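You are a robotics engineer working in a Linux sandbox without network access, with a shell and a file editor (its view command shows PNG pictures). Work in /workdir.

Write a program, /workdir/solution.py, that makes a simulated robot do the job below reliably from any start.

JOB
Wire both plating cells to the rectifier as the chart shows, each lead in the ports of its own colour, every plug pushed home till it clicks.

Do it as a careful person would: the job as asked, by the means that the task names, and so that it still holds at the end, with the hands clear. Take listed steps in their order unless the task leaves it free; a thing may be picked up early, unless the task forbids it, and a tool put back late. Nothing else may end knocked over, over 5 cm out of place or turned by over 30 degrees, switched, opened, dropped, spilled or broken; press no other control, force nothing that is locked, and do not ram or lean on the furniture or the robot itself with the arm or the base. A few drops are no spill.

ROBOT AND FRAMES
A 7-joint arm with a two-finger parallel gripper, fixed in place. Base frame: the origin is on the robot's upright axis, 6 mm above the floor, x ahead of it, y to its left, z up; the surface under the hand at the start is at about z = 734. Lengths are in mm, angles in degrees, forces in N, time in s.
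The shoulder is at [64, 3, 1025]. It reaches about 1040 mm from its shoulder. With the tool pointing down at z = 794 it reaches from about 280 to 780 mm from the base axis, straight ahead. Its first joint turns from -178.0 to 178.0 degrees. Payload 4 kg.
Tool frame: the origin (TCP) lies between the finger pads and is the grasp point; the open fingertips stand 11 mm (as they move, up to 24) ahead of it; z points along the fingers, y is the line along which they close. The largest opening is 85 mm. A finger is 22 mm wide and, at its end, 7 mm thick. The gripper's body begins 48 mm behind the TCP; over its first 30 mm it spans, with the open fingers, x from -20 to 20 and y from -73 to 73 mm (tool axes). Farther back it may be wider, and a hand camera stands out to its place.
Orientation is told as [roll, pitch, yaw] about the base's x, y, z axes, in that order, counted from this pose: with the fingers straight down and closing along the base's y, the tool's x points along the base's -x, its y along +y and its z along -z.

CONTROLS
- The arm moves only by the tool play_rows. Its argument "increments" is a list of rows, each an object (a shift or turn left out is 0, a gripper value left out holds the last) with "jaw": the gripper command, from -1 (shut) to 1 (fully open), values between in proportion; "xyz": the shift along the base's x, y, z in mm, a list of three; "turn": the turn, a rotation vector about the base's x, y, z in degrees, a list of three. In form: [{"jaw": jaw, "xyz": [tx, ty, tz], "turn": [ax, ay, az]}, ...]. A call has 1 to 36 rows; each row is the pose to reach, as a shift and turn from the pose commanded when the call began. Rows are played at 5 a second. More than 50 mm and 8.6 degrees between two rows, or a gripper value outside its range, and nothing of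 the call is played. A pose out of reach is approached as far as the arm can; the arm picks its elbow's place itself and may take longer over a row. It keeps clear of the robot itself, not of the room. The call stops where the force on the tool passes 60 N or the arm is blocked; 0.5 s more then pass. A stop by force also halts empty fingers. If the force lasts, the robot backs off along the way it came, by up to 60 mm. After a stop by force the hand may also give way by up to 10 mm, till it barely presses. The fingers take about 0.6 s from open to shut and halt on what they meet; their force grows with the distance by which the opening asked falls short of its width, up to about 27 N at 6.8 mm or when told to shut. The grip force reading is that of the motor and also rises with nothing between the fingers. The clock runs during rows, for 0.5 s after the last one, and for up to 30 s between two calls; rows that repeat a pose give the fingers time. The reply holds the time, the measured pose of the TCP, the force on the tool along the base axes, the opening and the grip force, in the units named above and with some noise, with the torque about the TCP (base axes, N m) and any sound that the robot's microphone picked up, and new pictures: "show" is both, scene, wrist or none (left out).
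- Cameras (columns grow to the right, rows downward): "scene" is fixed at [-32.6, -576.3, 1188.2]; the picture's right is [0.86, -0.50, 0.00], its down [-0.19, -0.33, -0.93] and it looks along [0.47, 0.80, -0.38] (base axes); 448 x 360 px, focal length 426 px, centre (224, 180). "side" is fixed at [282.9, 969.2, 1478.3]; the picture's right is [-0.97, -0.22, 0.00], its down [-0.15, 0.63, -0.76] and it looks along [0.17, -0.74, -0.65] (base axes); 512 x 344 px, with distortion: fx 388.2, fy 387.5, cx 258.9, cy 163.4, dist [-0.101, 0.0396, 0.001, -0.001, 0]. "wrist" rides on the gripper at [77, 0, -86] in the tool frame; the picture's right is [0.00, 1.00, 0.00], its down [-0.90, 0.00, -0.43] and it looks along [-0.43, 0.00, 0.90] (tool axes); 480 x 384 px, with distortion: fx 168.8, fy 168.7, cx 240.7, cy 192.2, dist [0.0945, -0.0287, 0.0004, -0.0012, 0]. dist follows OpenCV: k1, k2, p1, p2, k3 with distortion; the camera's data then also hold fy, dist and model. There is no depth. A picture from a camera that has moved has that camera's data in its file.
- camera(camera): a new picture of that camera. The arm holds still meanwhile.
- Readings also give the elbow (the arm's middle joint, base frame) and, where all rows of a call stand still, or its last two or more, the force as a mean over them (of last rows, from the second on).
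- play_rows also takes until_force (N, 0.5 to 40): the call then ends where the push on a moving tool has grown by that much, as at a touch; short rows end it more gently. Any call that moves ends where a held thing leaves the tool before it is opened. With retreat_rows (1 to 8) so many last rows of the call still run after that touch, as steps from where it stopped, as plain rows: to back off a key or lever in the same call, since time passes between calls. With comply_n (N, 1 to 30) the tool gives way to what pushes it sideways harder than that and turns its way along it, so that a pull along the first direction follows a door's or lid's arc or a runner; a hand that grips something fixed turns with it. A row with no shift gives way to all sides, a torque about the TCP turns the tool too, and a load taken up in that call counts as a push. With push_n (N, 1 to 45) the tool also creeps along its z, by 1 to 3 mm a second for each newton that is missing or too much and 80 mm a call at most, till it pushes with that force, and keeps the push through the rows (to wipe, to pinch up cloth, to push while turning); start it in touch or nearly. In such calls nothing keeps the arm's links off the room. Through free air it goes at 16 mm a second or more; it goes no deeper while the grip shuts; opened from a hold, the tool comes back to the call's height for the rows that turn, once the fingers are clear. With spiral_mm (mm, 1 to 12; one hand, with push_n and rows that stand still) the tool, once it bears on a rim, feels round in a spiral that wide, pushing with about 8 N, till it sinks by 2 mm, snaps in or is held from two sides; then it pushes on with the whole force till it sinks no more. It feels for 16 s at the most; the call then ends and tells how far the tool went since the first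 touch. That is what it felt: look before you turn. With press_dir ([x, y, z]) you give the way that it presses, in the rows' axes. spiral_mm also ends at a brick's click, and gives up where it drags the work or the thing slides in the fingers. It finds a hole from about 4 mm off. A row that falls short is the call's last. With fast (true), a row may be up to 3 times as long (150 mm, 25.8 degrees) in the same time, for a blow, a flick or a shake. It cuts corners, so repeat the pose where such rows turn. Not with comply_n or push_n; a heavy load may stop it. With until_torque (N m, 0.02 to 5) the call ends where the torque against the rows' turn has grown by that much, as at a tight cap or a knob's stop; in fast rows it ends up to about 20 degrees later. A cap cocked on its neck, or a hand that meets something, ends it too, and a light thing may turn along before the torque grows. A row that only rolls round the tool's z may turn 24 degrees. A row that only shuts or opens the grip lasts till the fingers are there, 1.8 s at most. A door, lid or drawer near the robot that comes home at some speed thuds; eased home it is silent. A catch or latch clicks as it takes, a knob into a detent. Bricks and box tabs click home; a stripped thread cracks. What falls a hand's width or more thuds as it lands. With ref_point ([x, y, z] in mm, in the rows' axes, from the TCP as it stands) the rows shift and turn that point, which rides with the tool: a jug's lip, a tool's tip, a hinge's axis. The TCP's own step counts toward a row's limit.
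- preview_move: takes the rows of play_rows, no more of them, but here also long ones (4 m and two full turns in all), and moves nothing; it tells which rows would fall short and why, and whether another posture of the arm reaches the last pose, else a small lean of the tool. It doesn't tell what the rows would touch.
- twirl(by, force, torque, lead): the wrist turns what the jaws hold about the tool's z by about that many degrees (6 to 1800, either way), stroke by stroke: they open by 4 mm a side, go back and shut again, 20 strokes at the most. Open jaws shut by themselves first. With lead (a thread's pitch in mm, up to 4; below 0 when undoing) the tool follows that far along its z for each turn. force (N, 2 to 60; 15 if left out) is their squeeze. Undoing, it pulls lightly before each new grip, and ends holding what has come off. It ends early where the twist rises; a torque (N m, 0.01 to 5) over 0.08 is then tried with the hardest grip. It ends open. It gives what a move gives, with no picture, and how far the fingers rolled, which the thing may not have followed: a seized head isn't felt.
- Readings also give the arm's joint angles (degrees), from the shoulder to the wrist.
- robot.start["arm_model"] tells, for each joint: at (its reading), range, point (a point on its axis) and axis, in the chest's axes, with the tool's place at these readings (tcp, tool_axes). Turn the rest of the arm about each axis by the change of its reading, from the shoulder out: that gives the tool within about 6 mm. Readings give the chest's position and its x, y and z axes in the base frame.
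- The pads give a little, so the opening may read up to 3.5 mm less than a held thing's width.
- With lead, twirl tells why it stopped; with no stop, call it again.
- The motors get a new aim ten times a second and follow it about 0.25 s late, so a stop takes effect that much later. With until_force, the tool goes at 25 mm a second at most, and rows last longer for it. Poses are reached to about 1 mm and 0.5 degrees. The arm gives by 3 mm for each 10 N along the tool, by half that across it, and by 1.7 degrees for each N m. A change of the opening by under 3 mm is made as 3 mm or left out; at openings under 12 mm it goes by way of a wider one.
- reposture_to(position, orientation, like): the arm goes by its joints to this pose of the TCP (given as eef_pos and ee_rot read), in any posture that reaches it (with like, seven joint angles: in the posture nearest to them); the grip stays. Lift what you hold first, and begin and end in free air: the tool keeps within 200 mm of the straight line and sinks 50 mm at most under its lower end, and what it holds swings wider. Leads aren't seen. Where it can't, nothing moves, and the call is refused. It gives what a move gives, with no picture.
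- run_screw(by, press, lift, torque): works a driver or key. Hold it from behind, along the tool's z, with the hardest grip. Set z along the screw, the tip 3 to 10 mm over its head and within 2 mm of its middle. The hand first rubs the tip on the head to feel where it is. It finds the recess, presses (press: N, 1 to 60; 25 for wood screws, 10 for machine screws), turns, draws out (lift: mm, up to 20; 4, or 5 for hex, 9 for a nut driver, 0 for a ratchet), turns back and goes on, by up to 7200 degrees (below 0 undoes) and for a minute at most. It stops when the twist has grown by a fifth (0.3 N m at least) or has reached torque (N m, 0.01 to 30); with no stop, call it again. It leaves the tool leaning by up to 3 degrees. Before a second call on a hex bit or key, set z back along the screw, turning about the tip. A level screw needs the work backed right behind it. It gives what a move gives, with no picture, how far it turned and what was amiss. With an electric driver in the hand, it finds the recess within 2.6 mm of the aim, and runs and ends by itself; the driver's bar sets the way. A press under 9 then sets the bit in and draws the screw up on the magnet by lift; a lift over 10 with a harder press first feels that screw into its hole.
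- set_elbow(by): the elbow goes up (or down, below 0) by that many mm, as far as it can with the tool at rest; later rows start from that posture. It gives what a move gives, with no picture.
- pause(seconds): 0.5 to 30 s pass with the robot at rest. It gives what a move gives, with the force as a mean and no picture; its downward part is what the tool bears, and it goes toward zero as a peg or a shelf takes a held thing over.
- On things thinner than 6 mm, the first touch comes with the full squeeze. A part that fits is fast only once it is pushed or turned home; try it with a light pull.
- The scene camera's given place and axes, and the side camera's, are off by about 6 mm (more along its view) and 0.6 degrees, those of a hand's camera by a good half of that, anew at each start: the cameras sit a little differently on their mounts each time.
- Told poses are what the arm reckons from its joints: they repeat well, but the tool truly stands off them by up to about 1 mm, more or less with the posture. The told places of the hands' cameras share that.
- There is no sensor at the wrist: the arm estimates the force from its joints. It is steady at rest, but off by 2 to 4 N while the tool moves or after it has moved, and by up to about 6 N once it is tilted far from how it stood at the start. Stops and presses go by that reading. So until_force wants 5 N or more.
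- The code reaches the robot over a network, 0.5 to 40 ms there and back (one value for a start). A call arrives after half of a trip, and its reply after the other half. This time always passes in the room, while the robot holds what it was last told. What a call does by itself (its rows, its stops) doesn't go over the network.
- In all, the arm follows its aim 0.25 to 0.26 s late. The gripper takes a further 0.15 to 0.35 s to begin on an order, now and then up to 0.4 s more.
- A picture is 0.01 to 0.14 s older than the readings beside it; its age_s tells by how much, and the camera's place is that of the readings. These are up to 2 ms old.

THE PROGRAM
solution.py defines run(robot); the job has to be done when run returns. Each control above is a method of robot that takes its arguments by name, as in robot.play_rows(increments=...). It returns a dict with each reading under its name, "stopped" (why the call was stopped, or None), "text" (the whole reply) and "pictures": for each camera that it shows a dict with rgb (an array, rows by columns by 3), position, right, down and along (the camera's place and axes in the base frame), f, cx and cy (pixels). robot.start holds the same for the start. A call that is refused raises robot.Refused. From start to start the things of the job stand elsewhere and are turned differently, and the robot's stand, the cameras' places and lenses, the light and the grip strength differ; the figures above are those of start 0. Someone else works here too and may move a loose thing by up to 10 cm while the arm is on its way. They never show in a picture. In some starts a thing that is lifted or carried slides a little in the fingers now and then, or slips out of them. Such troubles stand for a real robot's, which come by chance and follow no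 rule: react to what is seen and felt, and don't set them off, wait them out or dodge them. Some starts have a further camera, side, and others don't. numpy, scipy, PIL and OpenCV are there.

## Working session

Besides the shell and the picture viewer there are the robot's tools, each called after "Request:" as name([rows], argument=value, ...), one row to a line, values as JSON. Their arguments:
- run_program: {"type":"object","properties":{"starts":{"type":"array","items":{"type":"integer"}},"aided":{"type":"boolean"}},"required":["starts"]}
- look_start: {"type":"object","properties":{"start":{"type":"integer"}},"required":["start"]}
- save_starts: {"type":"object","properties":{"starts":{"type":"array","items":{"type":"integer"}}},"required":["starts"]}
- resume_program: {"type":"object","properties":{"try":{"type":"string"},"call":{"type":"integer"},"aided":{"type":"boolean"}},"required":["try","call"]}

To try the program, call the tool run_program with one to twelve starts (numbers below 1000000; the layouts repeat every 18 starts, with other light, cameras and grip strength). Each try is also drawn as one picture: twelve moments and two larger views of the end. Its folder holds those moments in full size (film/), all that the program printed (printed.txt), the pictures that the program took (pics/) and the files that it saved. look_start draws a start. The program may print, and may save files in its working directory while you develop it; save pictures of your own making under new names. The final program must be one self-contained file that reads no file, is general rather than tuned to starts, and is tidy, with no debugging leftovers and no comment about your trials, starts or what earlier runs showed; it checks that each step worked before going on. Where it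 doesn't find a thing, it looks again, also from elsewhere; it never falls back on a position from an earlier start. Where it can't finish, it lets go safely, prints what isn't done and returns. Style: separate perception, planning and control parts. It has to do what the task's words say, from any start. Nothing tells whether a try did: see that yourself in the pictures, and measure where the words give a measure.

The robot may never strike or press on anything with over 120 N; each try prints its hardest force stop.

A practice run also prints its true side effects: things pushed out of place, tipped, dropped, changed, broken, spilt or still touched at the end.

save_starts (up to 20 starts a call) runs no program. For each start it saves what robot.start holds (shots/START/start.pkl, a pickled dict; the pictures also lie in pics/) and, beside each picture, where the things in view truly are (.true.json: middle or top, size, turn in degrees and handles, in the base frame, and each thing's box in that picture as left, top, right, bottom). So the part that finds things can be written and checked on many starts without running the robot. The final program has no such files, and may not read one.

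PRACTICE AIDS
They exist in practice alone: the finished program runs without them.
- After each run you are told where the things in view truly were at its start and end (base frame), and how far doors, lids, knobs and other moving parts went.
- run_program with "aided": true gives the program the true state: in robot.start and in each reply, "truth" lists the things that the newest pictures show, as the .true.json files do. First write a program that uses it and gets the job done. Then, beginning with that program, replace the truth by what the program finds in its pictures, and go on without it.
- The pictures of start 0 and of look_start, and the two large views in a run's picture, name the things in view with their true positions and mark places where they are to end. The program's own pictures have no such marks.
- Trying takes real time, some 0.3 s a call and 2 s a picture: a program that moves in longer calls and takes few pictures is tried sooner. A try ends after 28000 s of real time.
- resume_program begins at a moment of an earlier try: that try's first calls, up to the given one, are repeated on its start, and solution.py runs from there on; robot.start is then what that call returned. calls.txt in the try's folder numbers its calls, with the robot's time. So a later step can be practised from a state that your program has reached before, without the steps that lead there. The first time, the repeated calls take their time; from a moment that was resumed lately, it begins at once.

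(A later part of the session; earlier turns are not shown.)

Request:
run_program(starts=[75,77,78,86,87,89,72,85,73,74,76,79])

```text
start 75: the program ran to its end; ended at 1111 s after 589 calls; force stops 0; side effects: none; picture: runs/015_start75/film.png
truly, at the start (base frame, mm): black lead middle [316.0, 351.0, 750.0]; black plug middle [437.0, 344.0, 756.0], turned -112.0 degrees; black plug middle [407.0, 270.0, 756.0], turned -112.0 degrees; yellow lead middle [439.0, 292.0, 752.0]; yellow plug middle [556.0, 327.0, 756.0], turned -92.0 degrees; yellow plug middle [553.0, 247.0, 756.0], turned -92.0 degrees; red lead middle [486.0, 119.0, 752.0]; red plug middle [590.0, 183.0, 756.0], turned -78.0 degrees; red plug middle [607.0, 105.0, 756.0], turned -78.0 degrees; yellow lead middle [478.0, -2.0, 752.0]; yellow plug middle [597.0, 25.0, 756.0], turned -96.0 degrees; yellow plug middle [588.0, -54.0, 756.0], turned -96.0 degrees; black lead middle [288.0, -104.0, 752.0]; black plug middle [401.0, -59.0, 756.0], turned -87.0 degrees; black plug middle [405.0, -139.0, 756.0], turned -87.0 degrees; red lead middle [280.0, -211.0, 752.0]
truly, at the end (base frame, mm): black lead middle [533.0, 226.0, 776.0]; black plug middle [607.0, 345.0, 789.0], turned -98.0 degrees; black plug middle [651.0, 102.0, 789.0], turned -99.0 degrees; yellow lead middle [523.0, 222.0, 768.0]; yellow plug middle [600.0, 302.0, 789.0], turned -98.0 degrees; yellow plug middle [657.0, 142.0, 789.0], turned -99.0 degrees; red lead middle [517.0, 160.0, 768.0]; red plug middle [594.0, 258.0, 789.0], turned -98.0 degrees; red plug middle [645.0, 63.0, 789.0], turned -99.0 degrees; yellow lead middle [478.0, -79.0, 768.0]; yellow plug middle [624.0, -76.0,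 789.0], turned -99.0 degrees; yellow plug middle [528.0, -168.0, 789.0], turned -99.0 degrees; black lead middle [481.0, -119.0, 775.0]; black plug middle [630.0, -36.0, 789.0], turned -98.0 degrees; black plug middle [516.0, -255.0, 789.0], turned -99.0 degrees; red lead middle [487.0, -76.0, 774.0]
Both cells are wired, and every plug clicked home.

start 77: the program ran to its end; ended at 909 s after 488 calls; force stops 0; side effects: none; picture: runs/015_start77/film.png
truly, at the start (base frame, mm): black lead middle [67.0, 562.0, 740.0]; black plug middle [86.0, 682.0, 744.0], turned -28.0 degrees; black plug middle [157.0, 644.0, 744.0], turned -28.0 degrees; yellow lead middle [206.0, 470.0, 741.0]; yellow plug middle [273.0, 572.0, 744.0], turned -52.0 degrees; yellow plug middle [322.0, 509.0, 744.0], turned -52.0 degrees; red lead middle [237.0, 441.0, 740.0]; red plug middle [306.0, 542.0, 744.0], turned -53.0 degrees; red plug middle [354.0, 477.0, 744.0], turned -53.0 degrees; yellow lead middle [321.0, 382.0, 742.0]; yellow plug middle [408.0, 470.0, 744.0], turned -71.0 degrees; yellow plug middle [434.0, 395.0, 744.0], turned -71.0 degrees; black lead middle [307.0, 256.0, 740.0]; black plug middle [363.0, 364.0, 744.0], turned -47.0 degrees; black plug middle [418.0, 306.0, 744.0], turned -47.0 degrees; red lead middle [429.0, 180.0, 740.0]
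truly, at the end (base frame, mm): black lead middle [250.0, 587.0, 761.0]; black plug middle [207.0, 722.0, 777.0], turned -50.0 degrees; black plug middle [419.0, 594.0, 777.0], turned -50.0 degrees; yellow lead middle [247.0, 574.0, 760.0]; yellow plug middle [235.0, 688.0, 777.0], turned -50.0 degrees; yellow plug middle [393.0, 625.0, 777.0], turned -50.0 degrees; red lead middle [288.0, 532.0, 756.0]; red plug middle [264.0, 655.0, 777.0], turned -50.0 degrees; red plug middle [445.0, 564.0, 777.0], turned -50.0 degrees; yellow lead middle [446.0, 335.0, 756.0]; yellow plug middle [535.0, 457.0, 777.0], turned -50.0 degrees; yellow plug middle [542.0, 324.0, 777.0], turned -50.0 degrees; black lead middle [473.0, 321.0, 764.0]; black plug middle [509.0, 487.0, 777.0], turned -50.0 degrees; black plug middle [599.0, 257.0, 777.0], turned -50.0 degrees; red lead middle [478.0, 375.0, 771.0]
Both cells are wired, and every plug clicked home.

start 78: the program ran to its end; ended at 897 s after 488 calls; force stops 0; side effects: none; picture: runs/015_start78/film.png
truly, at the start (base frame, mm): black lead middle [360.0, 365.0, 737.0]; black plug middle [465.0, 427.0, 741.0], turned -79.0 degrees; black plug middle [481.0, 348.0, 741.0], turned -79.0 degrees; yellow lead middle [347.0, 247.0, 737.0]; yellow plug middle [461.0, 289.0, 741.0], turned -89.0 degrees; yellow plug middle [462.0, 209.0, 741.0], turned -89.0 degrees; red lead middle [383.0, 49.0, 738.0]; red plug middle [498.0, 88.0, 741.0], turned -89.0 degrees; red plug middle [498.0, 8.0, 741.0], turned -91.0 degrees; yellow lead middle [463.0, 35.0, 737.0]; yellow plug middle [582.0, 58.0, 741.0], turned -99.0 degrees; yellow plug middle [571.0, -21.0, 741.0], turned -98.0 degrees;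 black lead middle [379.0, -51.0, 737.0]; black plug middle [499.0, -80.0, 741.0], turned -123.0 degrees; black plug middle [454.0, -146.0, 741.0], turned -124.0 degrees; red lead middle [446.0, -299.0, 737.0]
truly, at the end (base frame, mm): black lead middle [497.0, 239.0, 759.0]; black plug middle [554.0, 369.0, 774.0], turned -91.0 degrees; black plug middle [629.0, 133.0, 774.0], turned -91.0 degrees; yellow lead middle [488.0, 230.0, 753.0]; yellow plug middle [553.0, 325.0, 774.0], turned -91.0 degrees; yellow plug middle [630.0, 173.0, 774.0], turned -91.0 degrees; red lead middle [489.0, 173.0, 754.0]; red plug middle [552.0, 281.0, 774.0], turned -91.0 degrees; red plug middle [629.0, 93.0, 774.0], turned -92.0 degrees; yellow lead middle [481.0, -69.0, 753.0]; yellow plug middle [626.0, -47.0, 774.0], turned -91.0 degrees; yellow plug middle [544.0, -151.0, 774.0], turned -91.0 degrees; black lead middle [491.0, -107.0, 754.0]; black plug middle [627.0, -7.0, 774.0], turned -91.0 degrees; black plug middle [542.0, -239.0, 774.0], turned -92.0 degrees; red lead middle [530.0, -71.0, 767.0]
Both cells are wired, and every plug clicked home.

start 86: the program ran to its end; ended at 862 s after 462 calls; force stops 0; side effects: none; picture: runs/015_start86/film.png
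truly, at the start (base frame, mm): black lead middle [368.0, 402.0, 752.0]; black plug middle [466.0, 474.0, 756.0], turned -73.0 degrees; black plug middle [490.0, 398.0, 756.0], turned -73.0 degrees; yellow lead middle [367.0, 303.0, 752.0]; yellow plug middle [478.0, 353.0, 756.0], turned -85.0 degrees; yellow plug middle [485.0, 273.0, 756.0], turned -85.0 degrees; red lead middle [453.0, 136.0, 755.0]; red plug middle [543.0, 144.0, 756.0], turned -76.0 degrees; red plug middle [562.0, 67.0, 756.0], turned -76.0 degrees; yellow lead middle [318.0, 56.0, 752.0]; yellow plug middle [423.0, 117.0, 756.0], turned -79.0 degrees; yellow plug middle [438.0, 38.0, 756.0], turned -79.0 degrees; black lead middle [360.0, -36.0, 752.0]; black plug middle [476.0, 2.0, 756.0], turned -91.0 degrees; black plug middle [475.0, -78.0, 756.0], turned -91.0 degrees; red lead middle [370.0, -265.0, 752.0]
truly, at the end (base frame, mm): black lead middle [480.0, 301.0, 773.0]; black plug middle [529.0, 434.0, 789.0], turned -87.0 degrees; black plug middle [618.0, 204.0, 789.0], turned -88.0 degrees; yellow lead middle [472.0, 292.0, 768.0]; yellow plug middle [531.0, 390.0, 789.0], turned -88.0 degrees; yellow plug middle [616.0, 244.0, 789.0], turned -88.0 degrees; red lead middle [479.0, 255.0, 773.0]; red plug middle [532.0, 346.0, 789.0], turned -87.0 degrees; red plug middle [620.0, 164.0, 789.0], turned -88.0 degrees; yellow lead middle [481.0, -10.0, 769.0]; yellow plug middle [625.0, 24.0, 789.0], turned -88.0 degrees; yellow plug middle [549.0, -85.0, 789.0], turned -88.0 degrees; black lead middle [495.0, -45.0, 769.0]; black plug middle [623.0, 64.0, 789.0], turned -87.0 degrees; black plug middle [553.0, -173.0, 789.0], turned -88.0 degrees; red lead middle [535.0,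 8.0, 783.0]
Both cells are wired, and every plug clicked home.

start 87: the program ran to its end; ended at 959 s after 514 calls; force stops 0; side effects: none; picture: runs/015_start87/film.png
truly, at the start (base frame, mm): black lead middle [406.0, 323.0, 747.0]; black plug middle [510.0, 387.0, 751.0], turned -78.0 degrees; black plug middle [527.0, 309.0, 751.0], turned -78.0 degrees; yellow lead middle [368.0, 266.0, 749.0]; yellow plug middle [489.0, 252.0, 752.0], turned -115.0 degrees; yellow plug middle [454.0, 181.0, 751.0], turned -116.0 degrees; red lead middle [371.0, 112.0, 747.0]; red plug middle [492.0, 129.0, 751.0], turned -101.0 degrees; red plug middle [477.0, 51.0, 751.0], turned -101.0 degrees; yellow lead middle [337.0, -33.0, 747.0]; yellow plug middle [451.0, 10.0, 751.0], turned -89.0 degrees; yellow plug middle [453.0, -70.0, 751.0], turned -89.0 degrees; black lead middle [299.0, -156.0, 747.0]; black plug middle [412.0, -111.0, 751.0], turned -87.0 degrees; black plug middle [416.0, -191.0, 751.0], turned -87.0 degrees; red lead middle [345.0, -269.0, 747.0]
truly, at the end (base frame, mm): black lead middle [527.0, 202.0, 769.0]; black plug middle [598.0, 325.0, 785.0], turned -98.0 degrees; black plug middle [645.0, 82.0, 784.0], turned -98.0 degrees; yellow lead middle [516.0, 195.0, 763.0]; yellow plug middle [592.0, 281.0, 784.0], turned -98.0 degrees; yellow plug middle [651.0, 122.0, 784.0], turned -98.0 degrees; red lead middle [511.0, 137.0, 765.0]; red plug middle [586.0, 237.0, 784.0], turned -98.0 degrees; red plug middle [640.0, 42.0, 785.0], turned -98.0 degrees; yellow lead middle [475.0, -103.0, 763.0]; yellow plug middle [621.0, -96.0, 784.0], turned -98.0 degrees; yellow plug middle [527.0, -190.0, 784.0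], turned -98.0 degrees; black lead middle [479.0, -140.0, 770.0]; black plug middle [626.0, -57.0, 784.0], turned -97.0 degrees; black plug middle [515.0, -277.0, 784.0], turned -98.0 degrees; red lead middle [484.0, -100.0, 769.0]
Both cells are wired, and every plug clicked home.

start 89: the program ran to its end; ended at 1040 s after 554 calls; force stops 0; side effects: none; picture: runs/015_start89/film.png
truly, at the start (base frame, mm): black lead middle [286.0, 429.0, 739.0]; black plug middle [407.0, 443.0, 743.0], turned -103.0 degrees; black plug middle [390.0, 365.0, 743.0], turned -103.0 degrees; yellow lead middle [323.0, 245.0, 739.0]; yellow plug middle [422.0, 316.0, 743.0], turned -73.0 degrees; yellow plug middle [445.0, 239.0, 743.0], turned -73.0 degrees; red lead middle [453.0, 172.0, 740.0]; red plug middle [552.0, 244.0, 743.0], turned -73.0 degrees; red plug middle [575.0, 167.0, 743.0], turned -73.0 degrees; yellow lead middle [386.0, 110.0, 739.0]; yellow plug middle [492.0, 170.0, 743.0], turned -80.0 degrees; yellow plug middle [506.0, 91.0, 743.0], turned -80.0 degrees; black lead middle [405.0, -39.0, 739.0]; black plug middle [504.0, 31.0, 743.0], turned -74.0 degrees; black plug middle [526.0, -45.0, 743.0], turned -74.0 degrees; red lead middle [454.0, -223.0, 739.0]
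truly, at the end (base frame, mm): black lead middle [483.0, 345.0, 761.0]; black plug middle [517.0, 485.0, 776.0], turned -82.0 degrees; black plug middle [628.0, 264.0, 776.0], turned -82.0 degrees; yellow lead middle [473.0, 337.0, 755.0]; yellow plug middle [523.0, 441.0, 776.0], turned -82.0 degrees; yellow plug middle [622.0, 304.0, 776.0], turned -82.0 degrees; red lead middle [484.0, 281.0, 755.0]; red plug middle [529.0, 398.0, 776.0], turned -82.0 degrees; red plug middle [633.0, 225.0, 776.0], turned -82.0 degrees; yellow lead middle [513.0, 39.0, 759.0]; yellow plug middle [652.0, 86.0, 776.0], turned -82.0 degrees; yellow plug middle [588.0, -30.0, 776.0], turned -82.0 degrees; black lead middle [530.0, 9.0, 758.0]; black plug middle [647.0, 125.0, 776.0], turned -82.0 degrees; black plug middle [600.0, -117.0, 776.0], turned -83.0 degrees; red lead middle [530.0, 35.0, 767.0]
Trying again: the fingers came down on something.
Both cells are wired, and every plug clicked home.

start 72: the program ran to its end; ended at 924 s after 488 calls; force stops 0; side effects: none; picture: runs/015_start72/film.png
truly, at the start (base frame, mm): black lead middle [263.0, 468.0, 735.0]; black plug middle [370.0, 526.0, 741.0], turned -80.0 degrees; black plug middle [383.0, 448.0, 741.0], turned -80.0 degrees; yellow lead middle [379.0, 481.0, 743.0]; yellow plug middle [492.0, 520.0, 741.0], turned -90.0 degrees; yellow plug middle [492.0, 440.0, 741.0], turned -90.0 degrees; red lead middle [449.0, 294.0, 737.0]; red plug middle [539.0, 377.0, 741.0], turned -67.0 degrees; red plug middle [570.0, 303.0, 741.0], turned -67.0 degrees; yellow lead middle [352.0, 288.0, 737.0]; yellow plug middle [474.0, 294.0, 741.0], turned -106.0 degrees; yellow plug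 middle [451.0, 217.0, 741.0], turned -106.0 degrees; black lead middle [442.0, 99.0, 737.0]; black plug middle [527.0, 187.0, 741.0], turned -63.0 degrees; black plug middle [563.0, 116.0, 741.0], turned -63.0 degrees; red lead middle [352.0, -153.0, 737.0]
truly, at the end (base frame, mm): black lead middle [494.0, 413.0, 763.0]; black plug middle [548.0, 543.0, 774.0], turned -90.0 degrees; black plug middle [629.0, 309.0, 774.0], turned -90.0 degrees; yellow lead middle [484.0, 406.0, 757.0]; yellow plug middle [548.0, 499.0, 774.0], turned -90.0 degrees; yellow plug middle [629.0, 349.0, 773.0], turned -90.0 degrees; red lead middle [488.0, 347.0, 753.0]; red plug middle [549.0, 455.0, 773.0], turned -90.0 degrees; red plug middle [629.0, 269.0, 774.0], turned -90.0 degrees; yellow lead middle [483.0, 99.0, 754.0]; yellow plug middle [629.0, 129.0, 774.0], turned -90.0 degrees; yellow plug middle [549.0, 23.0, 774.0], turned -90.0 degrees; black lead middle [498.0, 69.0, 754.0]; black plug middle [629.0, 169.0, 774.0], turned -90.0 degrees; black plug middle [550.0, -65.0, 774.0], turned -90.0 degrees; red lead middle [495.0, 102.0, 754.0]
Trying again: the fingers came down on something.
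Both cells are wired, and every plug clicked home.

start 85: the program ran to its end; ended at 1439 s after 858 calls; force stops 0; side effects: none; picture: runs/015_start85/film.png
truly, at the start (base frame, mm): black lead middle [471.0, 513.0, 736.0]; black plug middle [563.0, 593.0, 740.0], turned -68.0 degrees; black plug middle [592.0, 519.0, 740.0], turned -68.0 degrees; yellow lead middle [361.0, 354.0, 736.0]; yellow plug middle [479.0, 384.0, 740.0], turned -95.0 degrees; yellow plug middle [472.0, 305.0, 740.0], turned -95.0 degrees; red lead middle [351.0, 216.0, 736.0]; red plug middle [467.0, 253.0, 740.0], turned -91.0 degrees; red plug middle [466.0, 173.0, 740.0], turned -91.0 degrees; yellow lead middle [432.0, 114.0, 736.0]; yellow plug middle [540.0, 175.0, 740.0], turned -82.0 degrees; yellow plug middle [551.0, 96.0, 740.0], turned -82.0 degrees; black lead middle [433.0, 19.0, 736.0]; black plug middle [550.0, 52.0, 740.0], turned -93.0 degrees; black plug middle [545.0, -28.0, 740.0], turned -93.0 degrees; red lead middle [438.0, -139.0, 736.0]
truly, at the end (base frame, mm): black lead middle [492.0, 295.0, 752.0]; black plug middle [521.0, 447.0, 748.0], turned -57.0 degrees; black plug middle [639.0, 220.0, 773.0], turned -83.0 degrees; yellow lead middle [487.0, 294.0, 753.0]; yellow plug middle [537.0, 400.0, 773.0], turned -83.0 degrees; yellow plug middle [634.0, 260.0, 773.0], turned -83.0 degrees; red lead middle [497.0, 239.0, 750.0]; red plug middle [542.0, 356.0, 773.0], turned -83.0 degrees; red plug middle [644.0, 181.0, 773.0], turned -83.0 degrees; yellow lead middle [519.0, -9.0, 753.0]; yellow plug middle [660.0, 42.0, 773.0], turned -83.0 degrees; yellow plug middle [593.0, -73.0, 773.0], turned -83.0 degrees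; black lead middle [535.0, -34.0, 757.0]; black plug middle [655.0, 82.0, 772.0], turned -84.0 degrees; black plug middle [604.0, -160.0, 773.0], turned -83.0 degrees; red lead middle [530.0, 4.0, 754.0]
There is no plug in the black port of the zinc cell any more.
Not done: the black port of the zinc cell holds a plug that did not click.

start 73: the program ran to its end; ended at 908 s after 488 calls; force stops 0; side effects: none; picture: runs/015_start73/film.png
truly, at the start (base frame, mm): black lead middle [104.0, 517.0, 735.0]; black plug middle [153.0, 629.0, 739.0], turned -43.0 degrees; black plug middle [211.0, 574.0, 739.0], turned -43.0 degrees; yellow lead middle [198.0, 348.0, 735.0]; yellow plug middle [273.0, 444.0, 739.0], turned -57.0 degrees; yellow plug middle [316.0, 377.0, 739.0], turned -57.0 degrees; red lead middle [283.0, 439.0, 735.0]; red plug middle [396.0, 486.0, 739.0], turned -86.0 degrees; red plug middle [401.0, 406.0, 739.0], turned -86.0 degrees; yellow lead middle [423.0, 331.0, 735.0]; yellow plug middle [471.0, 443.0, 739.0], turned -42.0 degrees; yellow plug middle [530.0, 389.0, 739.0], turned -42.0 degrees; black lead middle [322.0, 195.0, 735.0]; black plug middle [404.0, 284.0, 739.0], turned -62.0 degrees; black plug middle [442.0, 213.0, 739.0], turned -62.0 degrees; red lead middle [510.0, 39.0, 735.0]
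truly, at the end (base frame, mm): black lead middle [326.0, 531.0, 757.0]; black plug middle [295.0, 670.0, 772.0], turned -55.0 degrees; black plug middle [495.0, 524.0, 772.0], turned -55.0 degrees; yellow lead middle [322.0, 519.0, 755.0]; yellow plug middle [320.0, 633.0, 772.0], turned -55.0 degrees; yellow plug middle [472.0, 557.0, 772.0], turned -55.0 degrees; red lead middle [359.0, 473.0, 751.0]; red plug middle [346.0, 597.0, 772.0], turned -55.0 degrees; red plug middle [518.0, 491.0, 772.0], turned -55.0 degrees; yellow lead middle [496.0, 271.0, 751.0]; yellow plug middle [598.0, 376.0, 772.0], turned -55.0 degrees; yellow plug middle [594.0, 244.0, 772.0], turned -55.0 degrees; black lead middle [525.0, 247.0, 758.0]; black plug middle [575.0, 409.0, 772.0], turned -55.0 degrees; black plug middle [644.0, 172.0, 772.0], turned -55.0 degrees; red lead middle [500.0, 282.0, 757.0]
Both cells are wired, and every plug clicked home.

start 74: the program ran to its end; ended at 817 s after 451 calls; force stops 0; side effects: none; picture: runs/015_start74/film.png
truly, at the start (base frame, mm): black lead middle [350.0, 510.0, 739.0]; black plug middle [467.0, 544.0, 743.0], turned -93.0 degrees; black plug middle [463.0, 464.0, 743.0], turned -93.0 degrees; yellow lead middle [378.0, 301.0, 739.0]; yellow plug middle [450.0, 399.0, 743.0], turned -56.0 degrees; yellow plug middle [495.0, 333.0, 743.0], turned -56.0 degrees; red lead middle [589.0, 172.0, 739.0]; red plug middle [579.0, 207.0, 743.0], turned -56.0 degrees; red plug middle [623.0, 141.0, 743.0], turned -56.0 degrees; yellow lead middle [425.0, 116.0, 739.0]; yellow plug middle [540.0, 158.0, 743.0], turned -89.0 degrees; yellow plug middle [541.0, 78.0, 743.0], turned -89.0 degrees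; black lead middle [435.0, -42.0, 739.0]; black plug middle [543.0, 16.0, 743.0], turned -81.0 degrees; black plug middle [555.0, -63.0, 743.0], turned -81.0 degrees; red lead middle [445.0, -204.0, 739.0]
truly, at the end (base frame, mm): black lead middle [516.0, 356.0, 760.0]; black plug middle [560.0, 491.0, 776.0], turned -86.0 degrees; black plug middle [657.0, 264.0, 776.0], turned -86.0 degrees; yellow lead middle [509.0, 354.0, 758.0]; yellow plug middle [563.0, 447.0, 776.0], turned -86.0 degrees; yellow plug middle [654.0, 303.0, 776.0], turned -86.0 degrees; red lead middle [571.0, 284.0, 760.0]; red plug middle [660.0, 224.0, 776.0], turned -86.0 degrees; red plug middle [566.0, 403.0, 776.0], turned -86.0 degrees; yellow lead middle [528.0, 45.0, 757.0]; yellow plug middle [670.0, 84.0, 776.0], turned -86.0 degrees; yellow plug middle [598.0, -28.0, 776.0], turned -86.0 degrees; black lead middle [543.0, 11.0, 756.0]; black plug middle [667.0, 124.0, 776.0], turned -86.0 degrees; black plug middle [605.0, -115.0, 776.0], turned -86.0 degrees; red lead middle [539.0, 52.0, 755.0]
Both cells are wired, and every plug clicked home.

start 76: the program ran to its end; ended at 935 s after 491 calls; force stops 0; side effects: none; picture: runs/015_start76/film.png
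truly, at the start (base frame, mm): black lead middle [199.0, 438.0, 748.0]; black plug middle [306.0, 495.0, 756.0], turned -81.0 degrees; black plug middle [319.0, 416.0, 756.0], turned -81.0 degrees; yellow lead middle [460.0, 360.0, 752.0]; yellow plug middle [568.0, 416.0, 756.0], turned -82.0 degrees; yellow plug middle [579.0, 337.0, 756.0], turned -82.0 degrees; red lead middle [496.0, 286.0, 754.0]; red plug middle [598.0, 303.0, 756.0], turned -82.0 degrees; red plug middle [610.0, 223.0, 756.0], turned -82.0 degrees; yellow lead middle [409.0, 212.0, 752.0]; yellow plug middle [508.0, 284.0, 756.0], turned -73.0 degrees; yellow plug middle [531.0, 207.0, 756.0], turned -73.0 degrees; black lead middle [411.0, 65.0, 752.0]; black plug middle [525.0, 110.0, 756.0], turned -88.0 degrees; black plug middle [528.0, 30.0, 756.0], turned -88.0 degrees; red lead middle [427.0, -128.0, 752.0]
truly, at the end (base frame, mm): black lead middle [464.0, 435.0, 776.0]; black plug middle [487.0, 575.0, 789.0], turned -77.0 degrees; black plug middle [618.0, 365.0, 789.0], turned -77.0 degrees; yellow lead middle [456.0, 429.0, 768.0]; yellow plug middle [497.0, 532.0, 789.0], turned -77.0 degrees; yellow plug middle [609.0, 404.0, 789.0], turned -77.0 degrees; red lead middle [475.0, 366.0, 769.0]; red plug middle [507.0, 489.0, 789.0], turned -77.0 degrees; red plug middle [627.0, 326.0, 789.0], turned -77.0 degrees; yellow lead middle [524.0, 131.0, 769.0]; yellow plug middle [658.0, 190.0, 789.0], turned -77.0 degrees; yellow plug middle [605.0, 69.0, 789.0], turned -77.0 degrees; black lead middle [544.0, 98.0, 769.0]; black plug middle [650.0, 229.0, 789.0], turned -77.0 degrees; black plug middle [625.0, -17.0, 789.0], turned -77.0 degrees; red lead middle [532.0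, 139.0, 774.0]
Both cells are wired, and every plug clicked home.

start 79: the program ran to its end; ended at 886 s after 465 calls; force stops 0; side effects: none; picture: runs/015_start79/film.png
truly, at the start (base frame, mm): black lead middle [351.0, 410.0, 734.0]; black plug middle [471.0, 434.0, 738.0], turned -98.0 degrees; black plug middle [460.0, 355.0, 738.0], turned -98.0 degrees; yellow lead middle [329.0, 250.0, 734.0]; yellow plug middle [437.0, 306.0, 738.0], turned -82.0 degrees; yellow plug middle [449.0, 227.0, 738.0], turned -82.0 degrees; red lead middle [440.0, 200.0, 734.0]; red plug middle [565.0, 235.0, 738.0], turned -115.0 degrees; red plug middle [531.0, 163.0, 738.0], turned -115.0 degrees; yellow lead middle [414.0, -13.0, 734.0]; yellow plug middle [511.0, 60.0, 738.0], turned -72.0 degrees; yellow plug middle [536.0, -16.0, 738.0], turned -72.0 degrees; black lead middle [383.0, -180.0, 734.0]; black plug middle [450.0, -78.0, 738.0], turned -53.0 degrees; black plug middle [499.0, -141.0, 738.0], turned -52.0 degrees; red lead middle [445.0, -329.0, 734.0]
truly, at the end (base frame, mm): black lead middle [505.0, 259.0, 757.0]; black plug middle [552.0, 393.0, 771.0], turned -87.0 degrees; black plug middle [646.0, 164.0, 771.0], turned -87.0 degrees; yellow lead middle [497.0, 250.0, 751.0]; yellow plug middle [555.0, 349.0, 771.0], turned -86.0 degrees; yellow plug middle [643.0, 204.0, 771.0], turned -87.0 degrees; red lead middle [516.0, 174.0, 751.0]; red plug middle [557.0, 305.0, 771.0], turned -86.0 degrees; red plug middle [648.0, 125.0, 771.0], turned -87.0 degrees; yellow lead middle [514.0, -50.0, 750.0]; yellow plug middle [656.0, -15.0, 771.0], turned -87.0 degrees; yellow plug middle [583.0, -126.0, 771.0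], turned -87.0 degrees; black lead middle [528.0, -87.0, 750.0]; black plug middle [654.0, 25.0, 771.0], turned -86.0 degrees; black plug middle [588.0, -214.0, 771.0], turned -87.0 degrees; red lead middle [562.0, -43.0, 766.0]
Both cells are wired, and every plug clicked home.
```

View /workdir/runs/015_start85/film.png

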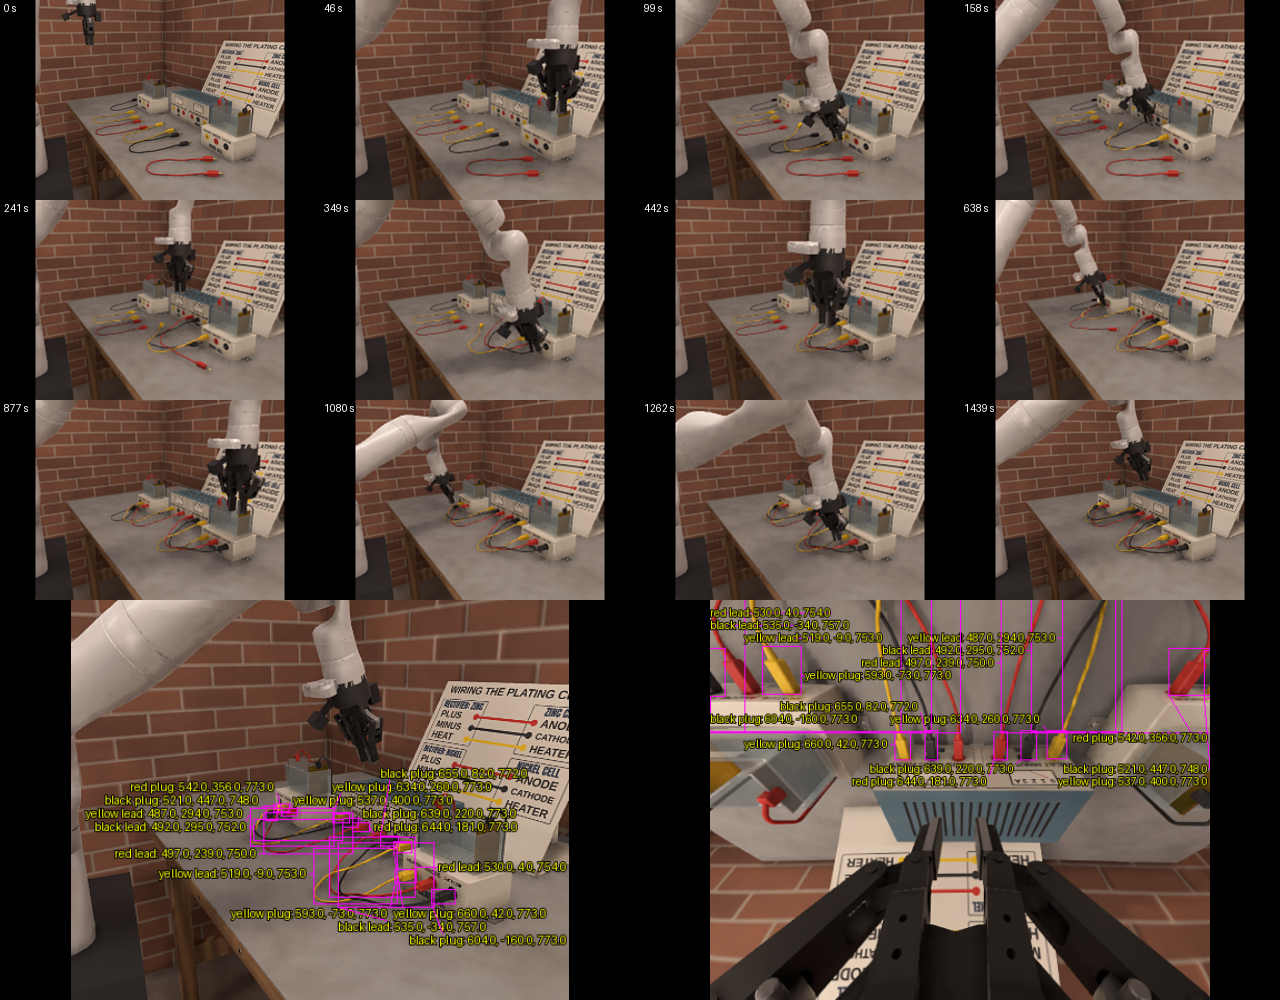

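```bash
cd /workdir && ls src && wc -l src/* && cat src/5[0-9]*.py
```

```text
00_head.py
10_models.py
20_view.py
30_panels.py
40_leads.py
50_planning.py
52_cords.py
54_holds.py
56_order.py
58_shift.py
60_arm.py
65_hand.py
70_job.py
   20 src/00_head.py
  224 src/10_models.py
  105 src/20_view.py
  169 src/30_panels.py
  251 src/40_leads.py
   92 src/50_planning.py
   76 src/52_cords.py
   88 src/54_holds.py
   86 src/56_order.py
  133 src/58_shift.py
  112 src/60_arm.py
  178 src/65_hand.py
  177 src/70_job.py
 1711 total


# ======================================================================================
# Planning
# ======================================================================================

CARRY_HEIGHT = 62.0                # of a held plug's axis: above the plugs that are home
LOOK_HEIGHT = 60.0                 # above a grip, for the last look
LANES = (0.0, -230.0, -300.0)      # how far out a plug may be led across the bench
DRAW_BACK = 35.0                   # takes a plug's nose out from under a cord
STAND_OFF = 12.0                   # of the pin before its port
GRIPS = (*[Grip(lean, along, 1.2, 24.0) for along in (-4.0, -9.0) for lean in (20.0, 12.0, 28.0, 36.0)],
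         Grip(10.0, -3.0, 5.0, 24.0), Grip(10.0, -9.0, 5.0, 24.0))       # the best first


# ---- Room for the hand ---------------------------------------------------------------

def hand_points(opening):
    """Tool-frame points that fill the hand's outline."""
    gap = opening / 2
    parts = (((-11, gap + 8, -12), (11, FINGER_REACH)), ((-15, gap + 18, -22), (15, -12)),
             ((-20, gap + 33, -35), (20, -20)), ((-20, 60, -55), (20, -35)), ((-20, 70, -103), (20, -55)),
             ((-38, 38, -220), (38, -85)), ((-57, 20, -122), (-35, -85)), ((40, 22, -125), (98, -80)),
             ((0, 46, -165), (80, -145)))
    boxes = [((x0, -half, z0), (x1, half, z1)) for (x0, half, z0), (x1, z1) in parts]
    return np.vstack([grid(*[np.linspace(a, b, int((b - a) / 14) + 2) for a, b in zip(*box)]).reshape(-1, 3)
                      for box in boxes])


def distance_to_boxes(points, boxes):
    low, high = np.swapaxes(boxes, 0, 1)
    outside = np.maximum(np.maximum(low - points[:, None], points[:, None] - high), 0.0)
    return float(np.sqrt((outside ** 2).sum(axis=-1).min()))


def by_lane(start, end, lane):
    """Waypoints that cross the bench no nearer to the panels than the lane's x."""
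    return [start, *[pose.shifted(min(lane - pose.tcp[0], 0.0) * ahead(0.0)) for pose in (start, end)], end]


class Room:
    """Where the hand can go: the arm's reach, and the fixed things in the way."""

    HAND = hand_points(24.0)

    def __init__(self, bench, shoulder):
        self.bench, self.shoulder = bench, shoulder
        size = np.array([PLUG_HALF_LENGTH - PLUG_TAIL, PLUG_HALF_WIDTH, PLUG_HALF_WIDTH])
        self.boxes = bench.boxes + [((port.place - size) * [1, 1, 0], port.place + size * [0, 1, 1])
                                    for port in bench.ports if port.wired]

    def reaches(self, pose):
        wrist = pose.tcp - WRIST_BEHIND_TCP * pose.axes[:, 2] - self.shoulder
        return 260.0 < np.linalg.norm(wrist) < 700.0 and abs(pose.yaw - bearing(wrist)) < 115.0

    def clearance(self, pose, held=np.zeros((0, 3))):
        return distance_to_boxes(pose.tcp + np.vstack([self.HAND, held]) @ pose.axes.T, self.boxes)

    def clearance_along(self, waypoints, held=np.zeros((0, 3))):
        return min(self.clearance(pose, held) for pose in poses_along(waypoints, 15.0, 10.0))

    def admits(self, pose):
        """Whether the hand can come down to this pose from above."""
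        return self.reaches(pose) and self.reaches(pose.shifted(LOOK_HEIGHT * UP)) and self.clearance(pose) > 3.0

    def viewpoint(self, target, distance, yaw, lean):
        """A pose within reach that looks at the target, as near to the given heading and lean as may be."""
        changes = itertools.product(range(-60, 61, 10), range(-24, 37, 3))
        poses = (Pose.looking_at(np.asarray(target, float), distance, yaw + turn, lean + tilt)
                 for turn, tilt in sorted(changes, key=lambda change: abs(change[0]) + 2 * abs(change[1])))
        return next((pose for pose in poses if self.reaches(pose) and self.clearance(pose) > 15.0), None)

    def way_over(self, start, end):
        """Waypoints for the empty hand, high enough to pass over everything."""
        for height in range(85, 260, 25):
            way = [pose.at_height(max(pose.tcp[2], height)) for pose in (start, end)]
            if self.clearance_along(way) >= 15.0:
                break
        return [*way, end]

    def way_round(self, start, end, held, lane):
        """Waypoints for carrying a plug low over the bench and round the cells, in that lane if it can be."""
        options = []
        for x, lean in itertools.product((lane, -110.0, -150.0, -190.0), (end.lean, 8.0)):
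            way = by_lane(start, end, x)
            way[1].lean = way[2].lean = lean
            length = sum(np.linalg.norm(a.tcp - b.tcp) for a, b in zip(way, way[1:]))
            short = sum(not self.reaches(pose) for pose in poses_along(way, 40.0, 20.0))
            tight = max(10.0 - self.clearance_along(way, held), 0.0)
            cost = length + 4.0 * max(x - lane, 0.0) + 5.0 * abs(lean - end.lean) + 50.0 * tight ** 2 + 300.0 * short
            options.append((cost, way[1:]))
        return min(options, key=lambda option: option[0])[1]


# ---- How a lead follows the hand -----------------------------------------------------

LINKS = 18
STIFFNESS, PLUG_FRICTION = 8500.0, 17.0       # both in terms of one link's friction on the bench
LOOSE_CURL = 2.0                              # the squared bends of a lead that lies in a narrow U


def chain_of(plug):
    """A lead as a chain of complex points: this plug's nose, the links of the cord, the other nose."""
    part = np.linspace(0.0, 1.0, len(plug.cord))
    near_gap, far_gap = plug.tail - plug.cord[0], plug.partner.tail - plug.cord[-1]
    cord = plug.cord + np.outer(1.0 - part, near_gap) + np.outer(part, far_gap)
    cord = np.interp(np.linspace(0.0, 1.0, LINKS + 1), part, cord @ [1, 1j, 0])
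    return np.array([plug.nose @ [1, 1j, 0], *cord, plug.partner.nose @ [1, 1j, 0]])


def bends(chain):
    return np.diff(np.unwrap(np.angle(np.diff(chain))))


def coils(plug):
    """How many full turns will be left in the cord when both plugs face the panels."""
    turning = np.degrees(bends(chain_of(plug)).sum()) + plug.frame.yaw - plug.partner.frame.yaw
    return abs(turning) // 360.0


def lead_from(chain, colour, ports):
    """The first plug of the lead that lies along a chain, with its ends in those ports."""
    lengths = np.arange(0.0, CORD_LENGTH + 1.0, CORD_STEP)
    flat = np.interp(lengths, np.linspace(0.0, CORD_LENGTH, LINKS + 1), chain[1:-1])
    sag = ramp(lengths, 155.0, 25.0)
    raised = np.maximum(sag * bool(ports[0]), sag[::-1] * bool(ports[1]))
    cord = np.column_stack([flat.real, flat.imag, CORD_RADIUS + (PORT_HEIGHT - CORD_RADIUS) * raised])
    plugs = []
    for (nose, tail), port, points in zip((chain[:2], chain[:-3:-1]), ports, (cord, cord[::-1])):
        frame = port.seat if port else lying_at(points[0], np.angle(nose - tail, deg=True))
        plugs.append(Plug(colour, frame, port=port, cord=points))
    plugs[0].partner, plugs[1].partner = plugs[::-1]
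    return plugs[0]


def follow(chain, way, anchored):
    """A springy chain that slides on the bench, once its first link has gone along with the hand's way.

    Returns its points and its strain, the sum of the squares of what its joints were bent by.
    """
    lengths, rest = np.abs(np.diff(chain)), np.unwrap(np.angle(np.diff(chain)))
    count = np.arange(len(lengths))
    friction = np.where(count < len(count) - 2, 1.0, 500.0 if anchored else PLUG_FRICTION)
    joints = np.diff(np.eye(len(count)), axis=0)
    spring, outer = STIFFNESS * joints.T @ joints, np.maximum.outer(count, count)
    held, angles = chain[0] - way[0].tcp @ [1, 1j, 0], rest.copy()
    for pose in poses_along(way, 20.0, 12.0):
        turn = np.radians(pose.yaw - way[0].yaw)
        first, angles[0] = pose.tcp @ [1, 1j, 0] + held * np.exp(1j * turn), rest[0] + turn
        for _ in range(4):
            links = lengths * np.exp(1j * angles)
            slid = first + np.cumsum(links) - chain[1:]
            drag, swing = friction / (np.abs(slid) + 0.01), (1j * links).conj()
            slope = (swing * np.cumsum((drag * slid)[::-1])[::-1]).real + spring @ (angles - rest)
            curve = np.outer(swing, swing.conj()).real * np.cumsum(drag[::-1])[::-1][outer] + spring
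            angles[1:] -= np.clip(np.linalg.solve(curve[1:, 1:], slope[1:]), -0.3, 0.3)
        chain = first + np.cumsum(np.append(0.0, lengths * np.exp(1j * angles)))
    return chain, float((np.diff(angles - rest) ** 2).sum())


def predict(plug, link, way, port=None):
    """The plug as it will lie, and the cord's strain, after that link of its lead is moved; link 0 is the plug."""
    chain = chain_of(plug)
    near, near_strain = follow(chain[link + 1::-1], way, False) if link else (chain[:0], 0.0)
    far, far_strain = follow(chain[link:], way, bool(plug.partner.port))
    chain = np.append(near[:1:-1], far)
    strain = min(near_strain + far_strain, 2.0) + 0.4 * max((bends(chain) ** 2).sum() - LOOSE_CURL, 0.0)
    return lead_from(chain, plug.colour, (port, plug.partner.port)), strain


# ---- Taking hold ---------------------------------------------------------------------

def plug_outline(plug):
    """Points on the top of a plug."""
    body = grid(np.arange(-15.0, 16.0, 5.0), [-5.0, 5.0], [PLUG_HALF_WIDTH]).reshape(-1, 3)
    return plug.frame.outward(np.vstack([body, grid([-20.0, 20.0, 25.0, 29.0], [0.0], [CORD_RADIUS])]))


@functools.lru_cache(maxsize=512)
def lead_outline(plug):
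    """Points on the top of a plug's whole lead."""
    return np.vstack([plug_outline(plug), plug.cord + CORD_RADIUS * UP, plug_outline(plug.partner)])


def other_leads(plug, leads):
    return [lead[0] for lead in leads if plug not in lead]


def things_around(plug, link, leads):
    """Points of all that the fingers must keep off when they take that link of a plug's lead."""
    along = np.linspace(0.0, CORD_LENGTH, len(plug.cord)) - (link - 0.5) * CORD_LENGTH / LINKS
    ends = (plug.partner, plug) if link else (plug.partner,)
    return np.vstack([plug.cord[np.abs(along) > 50.0] + CORD_RADIUS * UP, *map(plug_outline, ends),
                      *map(lead_outline, other_leads(plug, leads))])


def intrusion(grip, frame, things):
    """How deep the points reach into the space that the fingers need for a grip; 0 if they keep clear."""
    x, y, z = frame.inward(things).T
    lean = np.radians(abs(grip.lean))
    from_heel = np.sign(grip.lean) * (x - grip.along) + FINGER_HALF_WIDTH / np.cos(lean)
    sole = grip.above_bench + np.clip(from_heel - 4.0, 0.0, 22.0) * np.tan(lean)
    depth = np.minimum(FINGER_HALF_WIDTH + 5.0 - np.abs(x - grip.along),
                       grip.opening / 2 + FINGER_THICKNESS + 4.0 - np.abs(y))
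    on_top = (np.abs(y) < PLUG_HALF_WIDTH) | (z + frame.origin[2] > sole)
    return float(depth[on_top].max(initial=0.0))


def crossed(plug, things, rear):
    """Whether something lies across a plug, between that place along it and the pin's tip."""
    x, y, _ = plug.frame.inward(things).T
    return bool(((x > rear) & (x < PIN_TIP + 4.0) & (np.abs(y) < PLUG_HALF_WIDTH + 1.0)).any())


def free_grip(plug, leads, room):
    """The best grip for plugging in that takes the plug and nothing else, or None; after a failure, the next best."""
    things, failures = things_around(plug, 0, leads), room.bench.attempts_near(plug.place)
    grips = [grip for grip in GRIPS if intrusion(grip, plug.frame, things) < 1.5 and room.admits(grip.pose(plug.frame))]
    return grips[failures % len(grips)] if grips and failures < 2 and plug.score > SURELY_SEEN else None


@functools.lru_cache(maxsize=4096)
def weaving(plug, other):
    """How close behind a plug another lead crosses its cord, from 0 to 1."""
    crossings = gaps_between(plug.cord[:30], lead_outline(other)).min(axis=1) < CORD_STEP
    return float((crossings * np.linspace(1.0, 0.0, 30)).max())


@functools.lru_cache(maxsize=4096)
def crowding(plug, other):
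    """How likely another lead is to be in the way at a plug, up to about 3; tall things count from farther off."""
    points = lead_outline(other)
    x, y, _ = plug.frame.inward(points).T
    gap, tall = np.hypot(np.maximum(np.abs(x + 4.0) - 12.0, 0.0), y), ramp(points[:, 2], 6.0, 13.0)
    return float(((2.0 + tall) * ramp(gap - 14.0 * tall, 30.0, 6.0)).max()) + 0.5 * weaving(plug, other)


def self_crowding(plug):
    """How likely a plug's own cord is to be in the way, or to kink because it crosses itself."""
    looped = np.triu(gaps_between(plug.cord, plug.cord) < CORD_STEP, 8).any()
    return 2.5 * float(ramp(gaps_between(plug.place[None], plug.cord[20:]).min(), 45.0, 20.0)) + 0.6 * looped


def awkwardness(plug, room):
    """How hard it is for the hand to get at a plug where it lies, leaving the cords aside."""
    clearance = 0.0
    for pose in (grip.pose(plug.frame) for grip in GRIPS[:4]):
        if clearance < 16.0 and room.reaches(pose):
            clearance = max(clearance, room.clearance(pose))
    return float(2.5 * ramp(clearance, 16.0, 0.0) + 2.0 * ramp(abs(plug.frame.yaw), 50.0, 180.0) + remoteness(plug))


def remoteness(plug):
    """How near a plug or its cord comes to the bench's edges."""
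    return 5.0 * float(ramp(-plug.place[0], 290.0, 370.0) + ramp(abs(plug.place[1]), 480.0, 640.0)
                       + ramp(-plug.cord[:, 0].min(), 430.0, 540.0))


# ---- The order of the plugs ----------------------------------------------------------

@dataclass(eq=False)
class PlugIn:
    """Take a plug, lead it along a lane and push it into a port."""
    plug: Plug
    port: Port
    lane: float
    result: Plug                   # the same plug, as its lead will lie afterwards
    cost: float = 0.0
    then: list = field(default_factory=list)       # the ways to go on with this lead
    grip: Grip = None
    draw_back: float = 0.0

    def hindrance(self, other):
        """How much another lead is in the way; a cord that passes under it would hook it on the way out to a lane."""
        hooked = bool(self.lane and (other.port or other.partner.port))
        return crowding(self.plug, other) + 2.5 * hooked * weaving(self.plug, other)


def plugging(plug, port, lane, room):
    """The step that takes a plug to a port, with the step for the other end if that is loose too."""
    way = by_lane(Pose(plug.place, plug.frame.yaw), Pose(port.seat.origin), lane)
    result, strain = predict(plug, 0, way, port)
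    step = PlugIn(plug, port, lane, result, awkwardness(plug, room) + strain - lane / 800.0)
    if lane and not all(room.reaches(Pose(pose.tcp, pose.yaw, 12.0)) for pose in poses_along(way[1:3], 60.0, 90.0)):
        step.cost += 3.0
    if plug.partner.port:
        step.cost += 0.7 * awkwardness(plug, room)       # it can no longer be drawn out by the other end
    else:
        step.then = [plugging(result.partner, room.bench.mate(port), 0.0, room)]
        step.cost += np.linalg.norm(result.partner.place - plug.partner.place) / 250.0 + self_crowding(result.partner)
    return step


def ways_to_wire(leads, room):
    """For each lead, the best few steps to go on with; a loose lead is given the circuit on its own side."""
    bench, ways = room.bench, {lead: [] for lead in leads}
    for lead, plug in ((lead, plug) for lead in leads for plug in lead):
        if plug.partner.port and not plug.port and not bench.mate(plug.partner.port).wired:
            ways[lead] = [plugging(plug, bench.mate(plug.partner.port), 0.0, room)]
    for colour in COLOURS:
        loose = [lead for lead in leads if lead[0].colour == colour and not (lead[0].port or lead[1].port)]
        circuits = [(port, bench.mate(port)) for port in bench.ports
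                    if (port.colour, port.unit) == (colour, "cell") and not (port.wired or bench.mate(port).wired)]
        matchings = [list(zip(a, b)) for a in itertools.permutations(loose) for b in itertools.permutations(circuits)]
        for lead, ports in min(matchings, key=lambda pairs: sum(
                sum(plug.place[1] - port.place[1] for plug, port in zip(*pair)) ** 2 for pair in pairs)):
            steps = [plugging(plug, port, lane, room) for plug, port, lane in itertools.product(lead, ports, LANES)]
            steps.sort(key=lambda step: step.cost + step.then[0].cost)
            ways[lead] = steps[:2] + [next(step for step in steps[2:] if step.plug is not steps[0].plug)]
    return ways


def reason_to_wait(step, leads, room):
    """Cost of taking a step right now: a blocked plug may come free later, or else will only get buried."""
    plug = step.plug
    cost = 0.5 * room.bench.attempts_near(plug.place) - 0.1 * bool(plug.partner.port)
    if step.grip:
        return cost
    staying = [lead for lead in leads if plug in lead or (lead[0].port and lead[1].port)]
    return cost + (-0.8 if plug.partner.port and not free_grip(plug, staying, room) else 0.6)


def plan_order(leads, room):
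    """The remaining steps, in the order that leaves each plug as free as may be when its turn comes."""
    start = tuple(PlugIn(None, None, 0.0, lead[0], then=steps) for lead, steps in ways_to_wire(leads, room).items())
    plans = [(0.0, start, [])]
    while any(last.then for last in plans[0][1]):
        best = {}
        for cost, state, steps in plans:
            begun = sum(bool(last.port and last.then) for last in state)
            for k, step in ((k, step) for k, last in enumerate(state) for step in last.then):
                others = state[:k] + state[k + 1:]
                total = cost + step.cost + 0.15 * begun + sum(step.hindrance(other.result) for other in others)
                if not steps:
                    step.grip = free_grip(step.plug, leads, room)
                    total += reason_to_wait(step, leads, room)
                after = (*others[:k], step, *others[k:])
                key = tuple(last if last.then else None for last in after)
                if key not in best or total < best[key][0]:
                    best[key] = total, after, [*steps, step]
        plans = list(best.values())
    return plans[0][2]


# ---- Moving a plug into the open -----------------------------------------------------

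@dataclass
class Hold:
    """The fingers on a lead's plug (link 0) or on a link of its cord, which swings round by the skew as they shut."""
    link: int
    grip: Grip
    pose: Pose
    skew: float
    cost: float


@dataclass
class Shift:
    """Take hold of a lead and lay its plug where it can be taken well."""
    plug: Plug
    hold: Hold
    way: list


def holds_at(spot, link, things):
    """All the ways to set the fingers on a spot of a lead."""
    heights, opening = ([0.3], 14.0) if link else ([1.2, 5.0], 22.0)
    for height, lean, skew, side in itertools.product(heights, (0, 12, 25, 38, -12, -25), (0, -25, 25), (0, 180)):
        grip = Grip(lean, 0.0, height, opening + 0.3 * abs(skew))
        facing = Frame(spot.origin, wrap(spot.yaw + side + skew))
        cost = abs(lean) * (1.0 + height) / 300.0 + height / 40.0 + abs(skew) / 40.0 + abs(facing.yaw) / 600.0
        yield Hold(link, grip, grip.pose(facing), skew, cost + 0.3 * intrusion(grip, facing, things))


def holds(plug, link, leads, room):
    """The best hold on a link of the cord, or on each part of the plug, for the hand facing either way."""
    chain, things = chain_of(plug), things_around(plug, link, leads)
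    if link:
        middle, direction = chain[link:link + 2].mean(), chain[link] - chain[link + 1]
        spots = [(Frame(np.array([middle.real, middle.imag, PLUG_HALF_WIDTH]), np.angle(direction, deg=True)),
                  1.5 + link / 8.0)]
    else:
        spots = [(Frame(plug.frame.outward([along, 0.0, 0.0]), plug.frame.yaw), (along / 20.0) ** 2)
                 for along in (0.0, -10.0, 10.0, -18.0, 18.0)]
    for spot, cost in spots:
        options = sorted(holds_at(spot, link, things), key=lambda hold: hold.cost)
        for facing_forward in (True, False):
            hold = next((hold for hold in options if (abs(wrap(hold.pose.yaw - spot.yaw)) < 90.0) == facing_forward
                         and room.admits(hold.pose)), None)
            if hold:
                hold.cost += cost + 1.2 * room.bench.attempts_near(hold.pose.tcp)
                yield hold


def snagging(way, others):
    """How much the fingers would plough through other leads on their way along the bench."""
    track = np.array([pose.tcp for pose in way[0].steps_to(way[-1], 12.0, 360.0)])
    return sum((2.0 if other.port or other.partner.port else 1.0)
               * ramp(gaps_between(track, lead_outline(other)).min(), 22.0, 10.0) for other in others)


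def shifts(plug, hold, leads, room):
    """(cost, shift) for the moves that can be made from a hold; a cord is only pulled, never pushed."""
    start, others = hold.pose, other_leads(plug, leads)
    by_body = hold.link == 0 and abs(plug.frame.inward(start.tcp + 20.0 * start.axes[:, 2])[0]) < 14.0
    lifted = by_body and not crossed(plug, things_around(plug, 0, leads), PLUG_TAIL)
    rise = (CARRY_HEIGHT - PLUG_HALF_WIDTH if lifted else 6.0 if hold.link else 2.0) * UP
    leash = CORD_LENGTH * (1.0 - hold.link / LINKS) - 40.0 if plug.partner.port else np.inf
    turns = (0, -45, 45, -90, 90, -135, 135) if by_body else (0, -45, 45) if hold.link < 4 else (0,)
    dragging = sum(weaving(plug, other) for other in others)
    for distance, heading, turn in itertools.product((45, 85, 130, 185, 250), range(0, 360, 24), turns):
        end = Pose(start.tcp + distance * ahead(heading), start.yaw + turn, start.lean)
        pushed = hold.link and abs(wrap(heading - bearing(start.tcp - plug.tail))) > 55.0
        if not pushed and np.linalg.norm(end.tcp - plug.partner.tail) < leash and room.admits(end):
            way = [start, start.shifted(rise), end.shifted(rise), end.shifted((3.0 if hold.link else 1.0) * UP)]
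            cost = hold.cost + (1.0 + 4.0 * dragging) * distance / 500.0 + abs(turn) / 400.0
            yield cost + (0.0 if lifted else snagging(way, others)), Shift(plug, hold, way)


def outcome(shift):
    """The plug as it will lie after a shift, and the cord's strain."""
    start = shift.way[0]
    return predict(shift.plug, shift.hold.link, [Pose(start.tcp, start.yaw - shift.hold.skew), shift.way[-1]])


def outcome_cost(shift, leads, room, coming):
    """How badly a shift leaves the lead, for itself and for the others; coming are leads as they are going to lie."""
    plug, (result, strain) = shift.plug, outcome(shift)
    others = other_leads(plug, leads)
    loose = [end for other in others for end in (other, other.partner) if not end.port]
    cost = strain + 1.5 * coils(result) + 0.5 * sum(crowding(end, result) - crowding(end, plug) for end in loose)
    cost += 1.5 * (awkwardness(result, room) + self_crowding(result))
    cost += 1.5 * sum(crowding(result, other) for other in others + coming)
    if not plug.partner.port:
        cost += remoteness(result.partner) + 0.7 * sum(
            crowding(result.partner, other) - crowding(plug.partner, other) for other in others + coming)
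    return cost


def plan_shift(plug, links, leads, room, coming, worth):
    """The best shift by one of those links that costs less than it is worth, or None."""
    found = sorted((hold for link in links for hold in holds(plug, link, leads, room)), key=lambda hold: hold.cost)
    options = [option for hold in found[:5] for option in shifts(plug, hold, leads, room)]
    best = None
    for cost, shift in sorted(options, key=lambda option: option[0]):
        if cost >= worth:
            break
        cost += outcome_cost(shift, leads, room, coming)
        if cost < worth and room.clearance_along(shift.way) > 3.0:
            best, worth = shift, cost
    return best


def plan_step(leads, room):
    """What to do next: plug in, or first move a plug that is not free or is about to be covered."""
    order = plan_order(leads, room)
    if not order:
        raise Trouble("no lead was found for the empty ports")
    step, plug = order[0], order[0].plug
    if not step.grip:
        links = ([0] if plug.score > SURELY_SEEN else []) + [2, 3, 4, 6, 8, 10, 12]
        shift = plan_shift(plug, links, leads, room, [], np.inf)
        if not shift:
            room.bench.attempts.append(plug.place)
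            raise Trouble(f"a {plug.colour} plug lies where it cannot be taken")
        return shift
    coming = [each.result for each in (step, *step.then)]
    for other in (end for lead in leads if plug not in lead for end in lead if not end.port):
        risk = min(crowding(other, result) for result in coming)
        if risk > 1.5 and free_grip(other, leads, room):
            shift = plan_shift(other, [0], leads, room, coming[-1:], risk)
            if shift:
                return shift
    step.draw_back = DRAW_BACK * crossed(plug, things_around(plug, 0, leads), 0.0)
    return step
```

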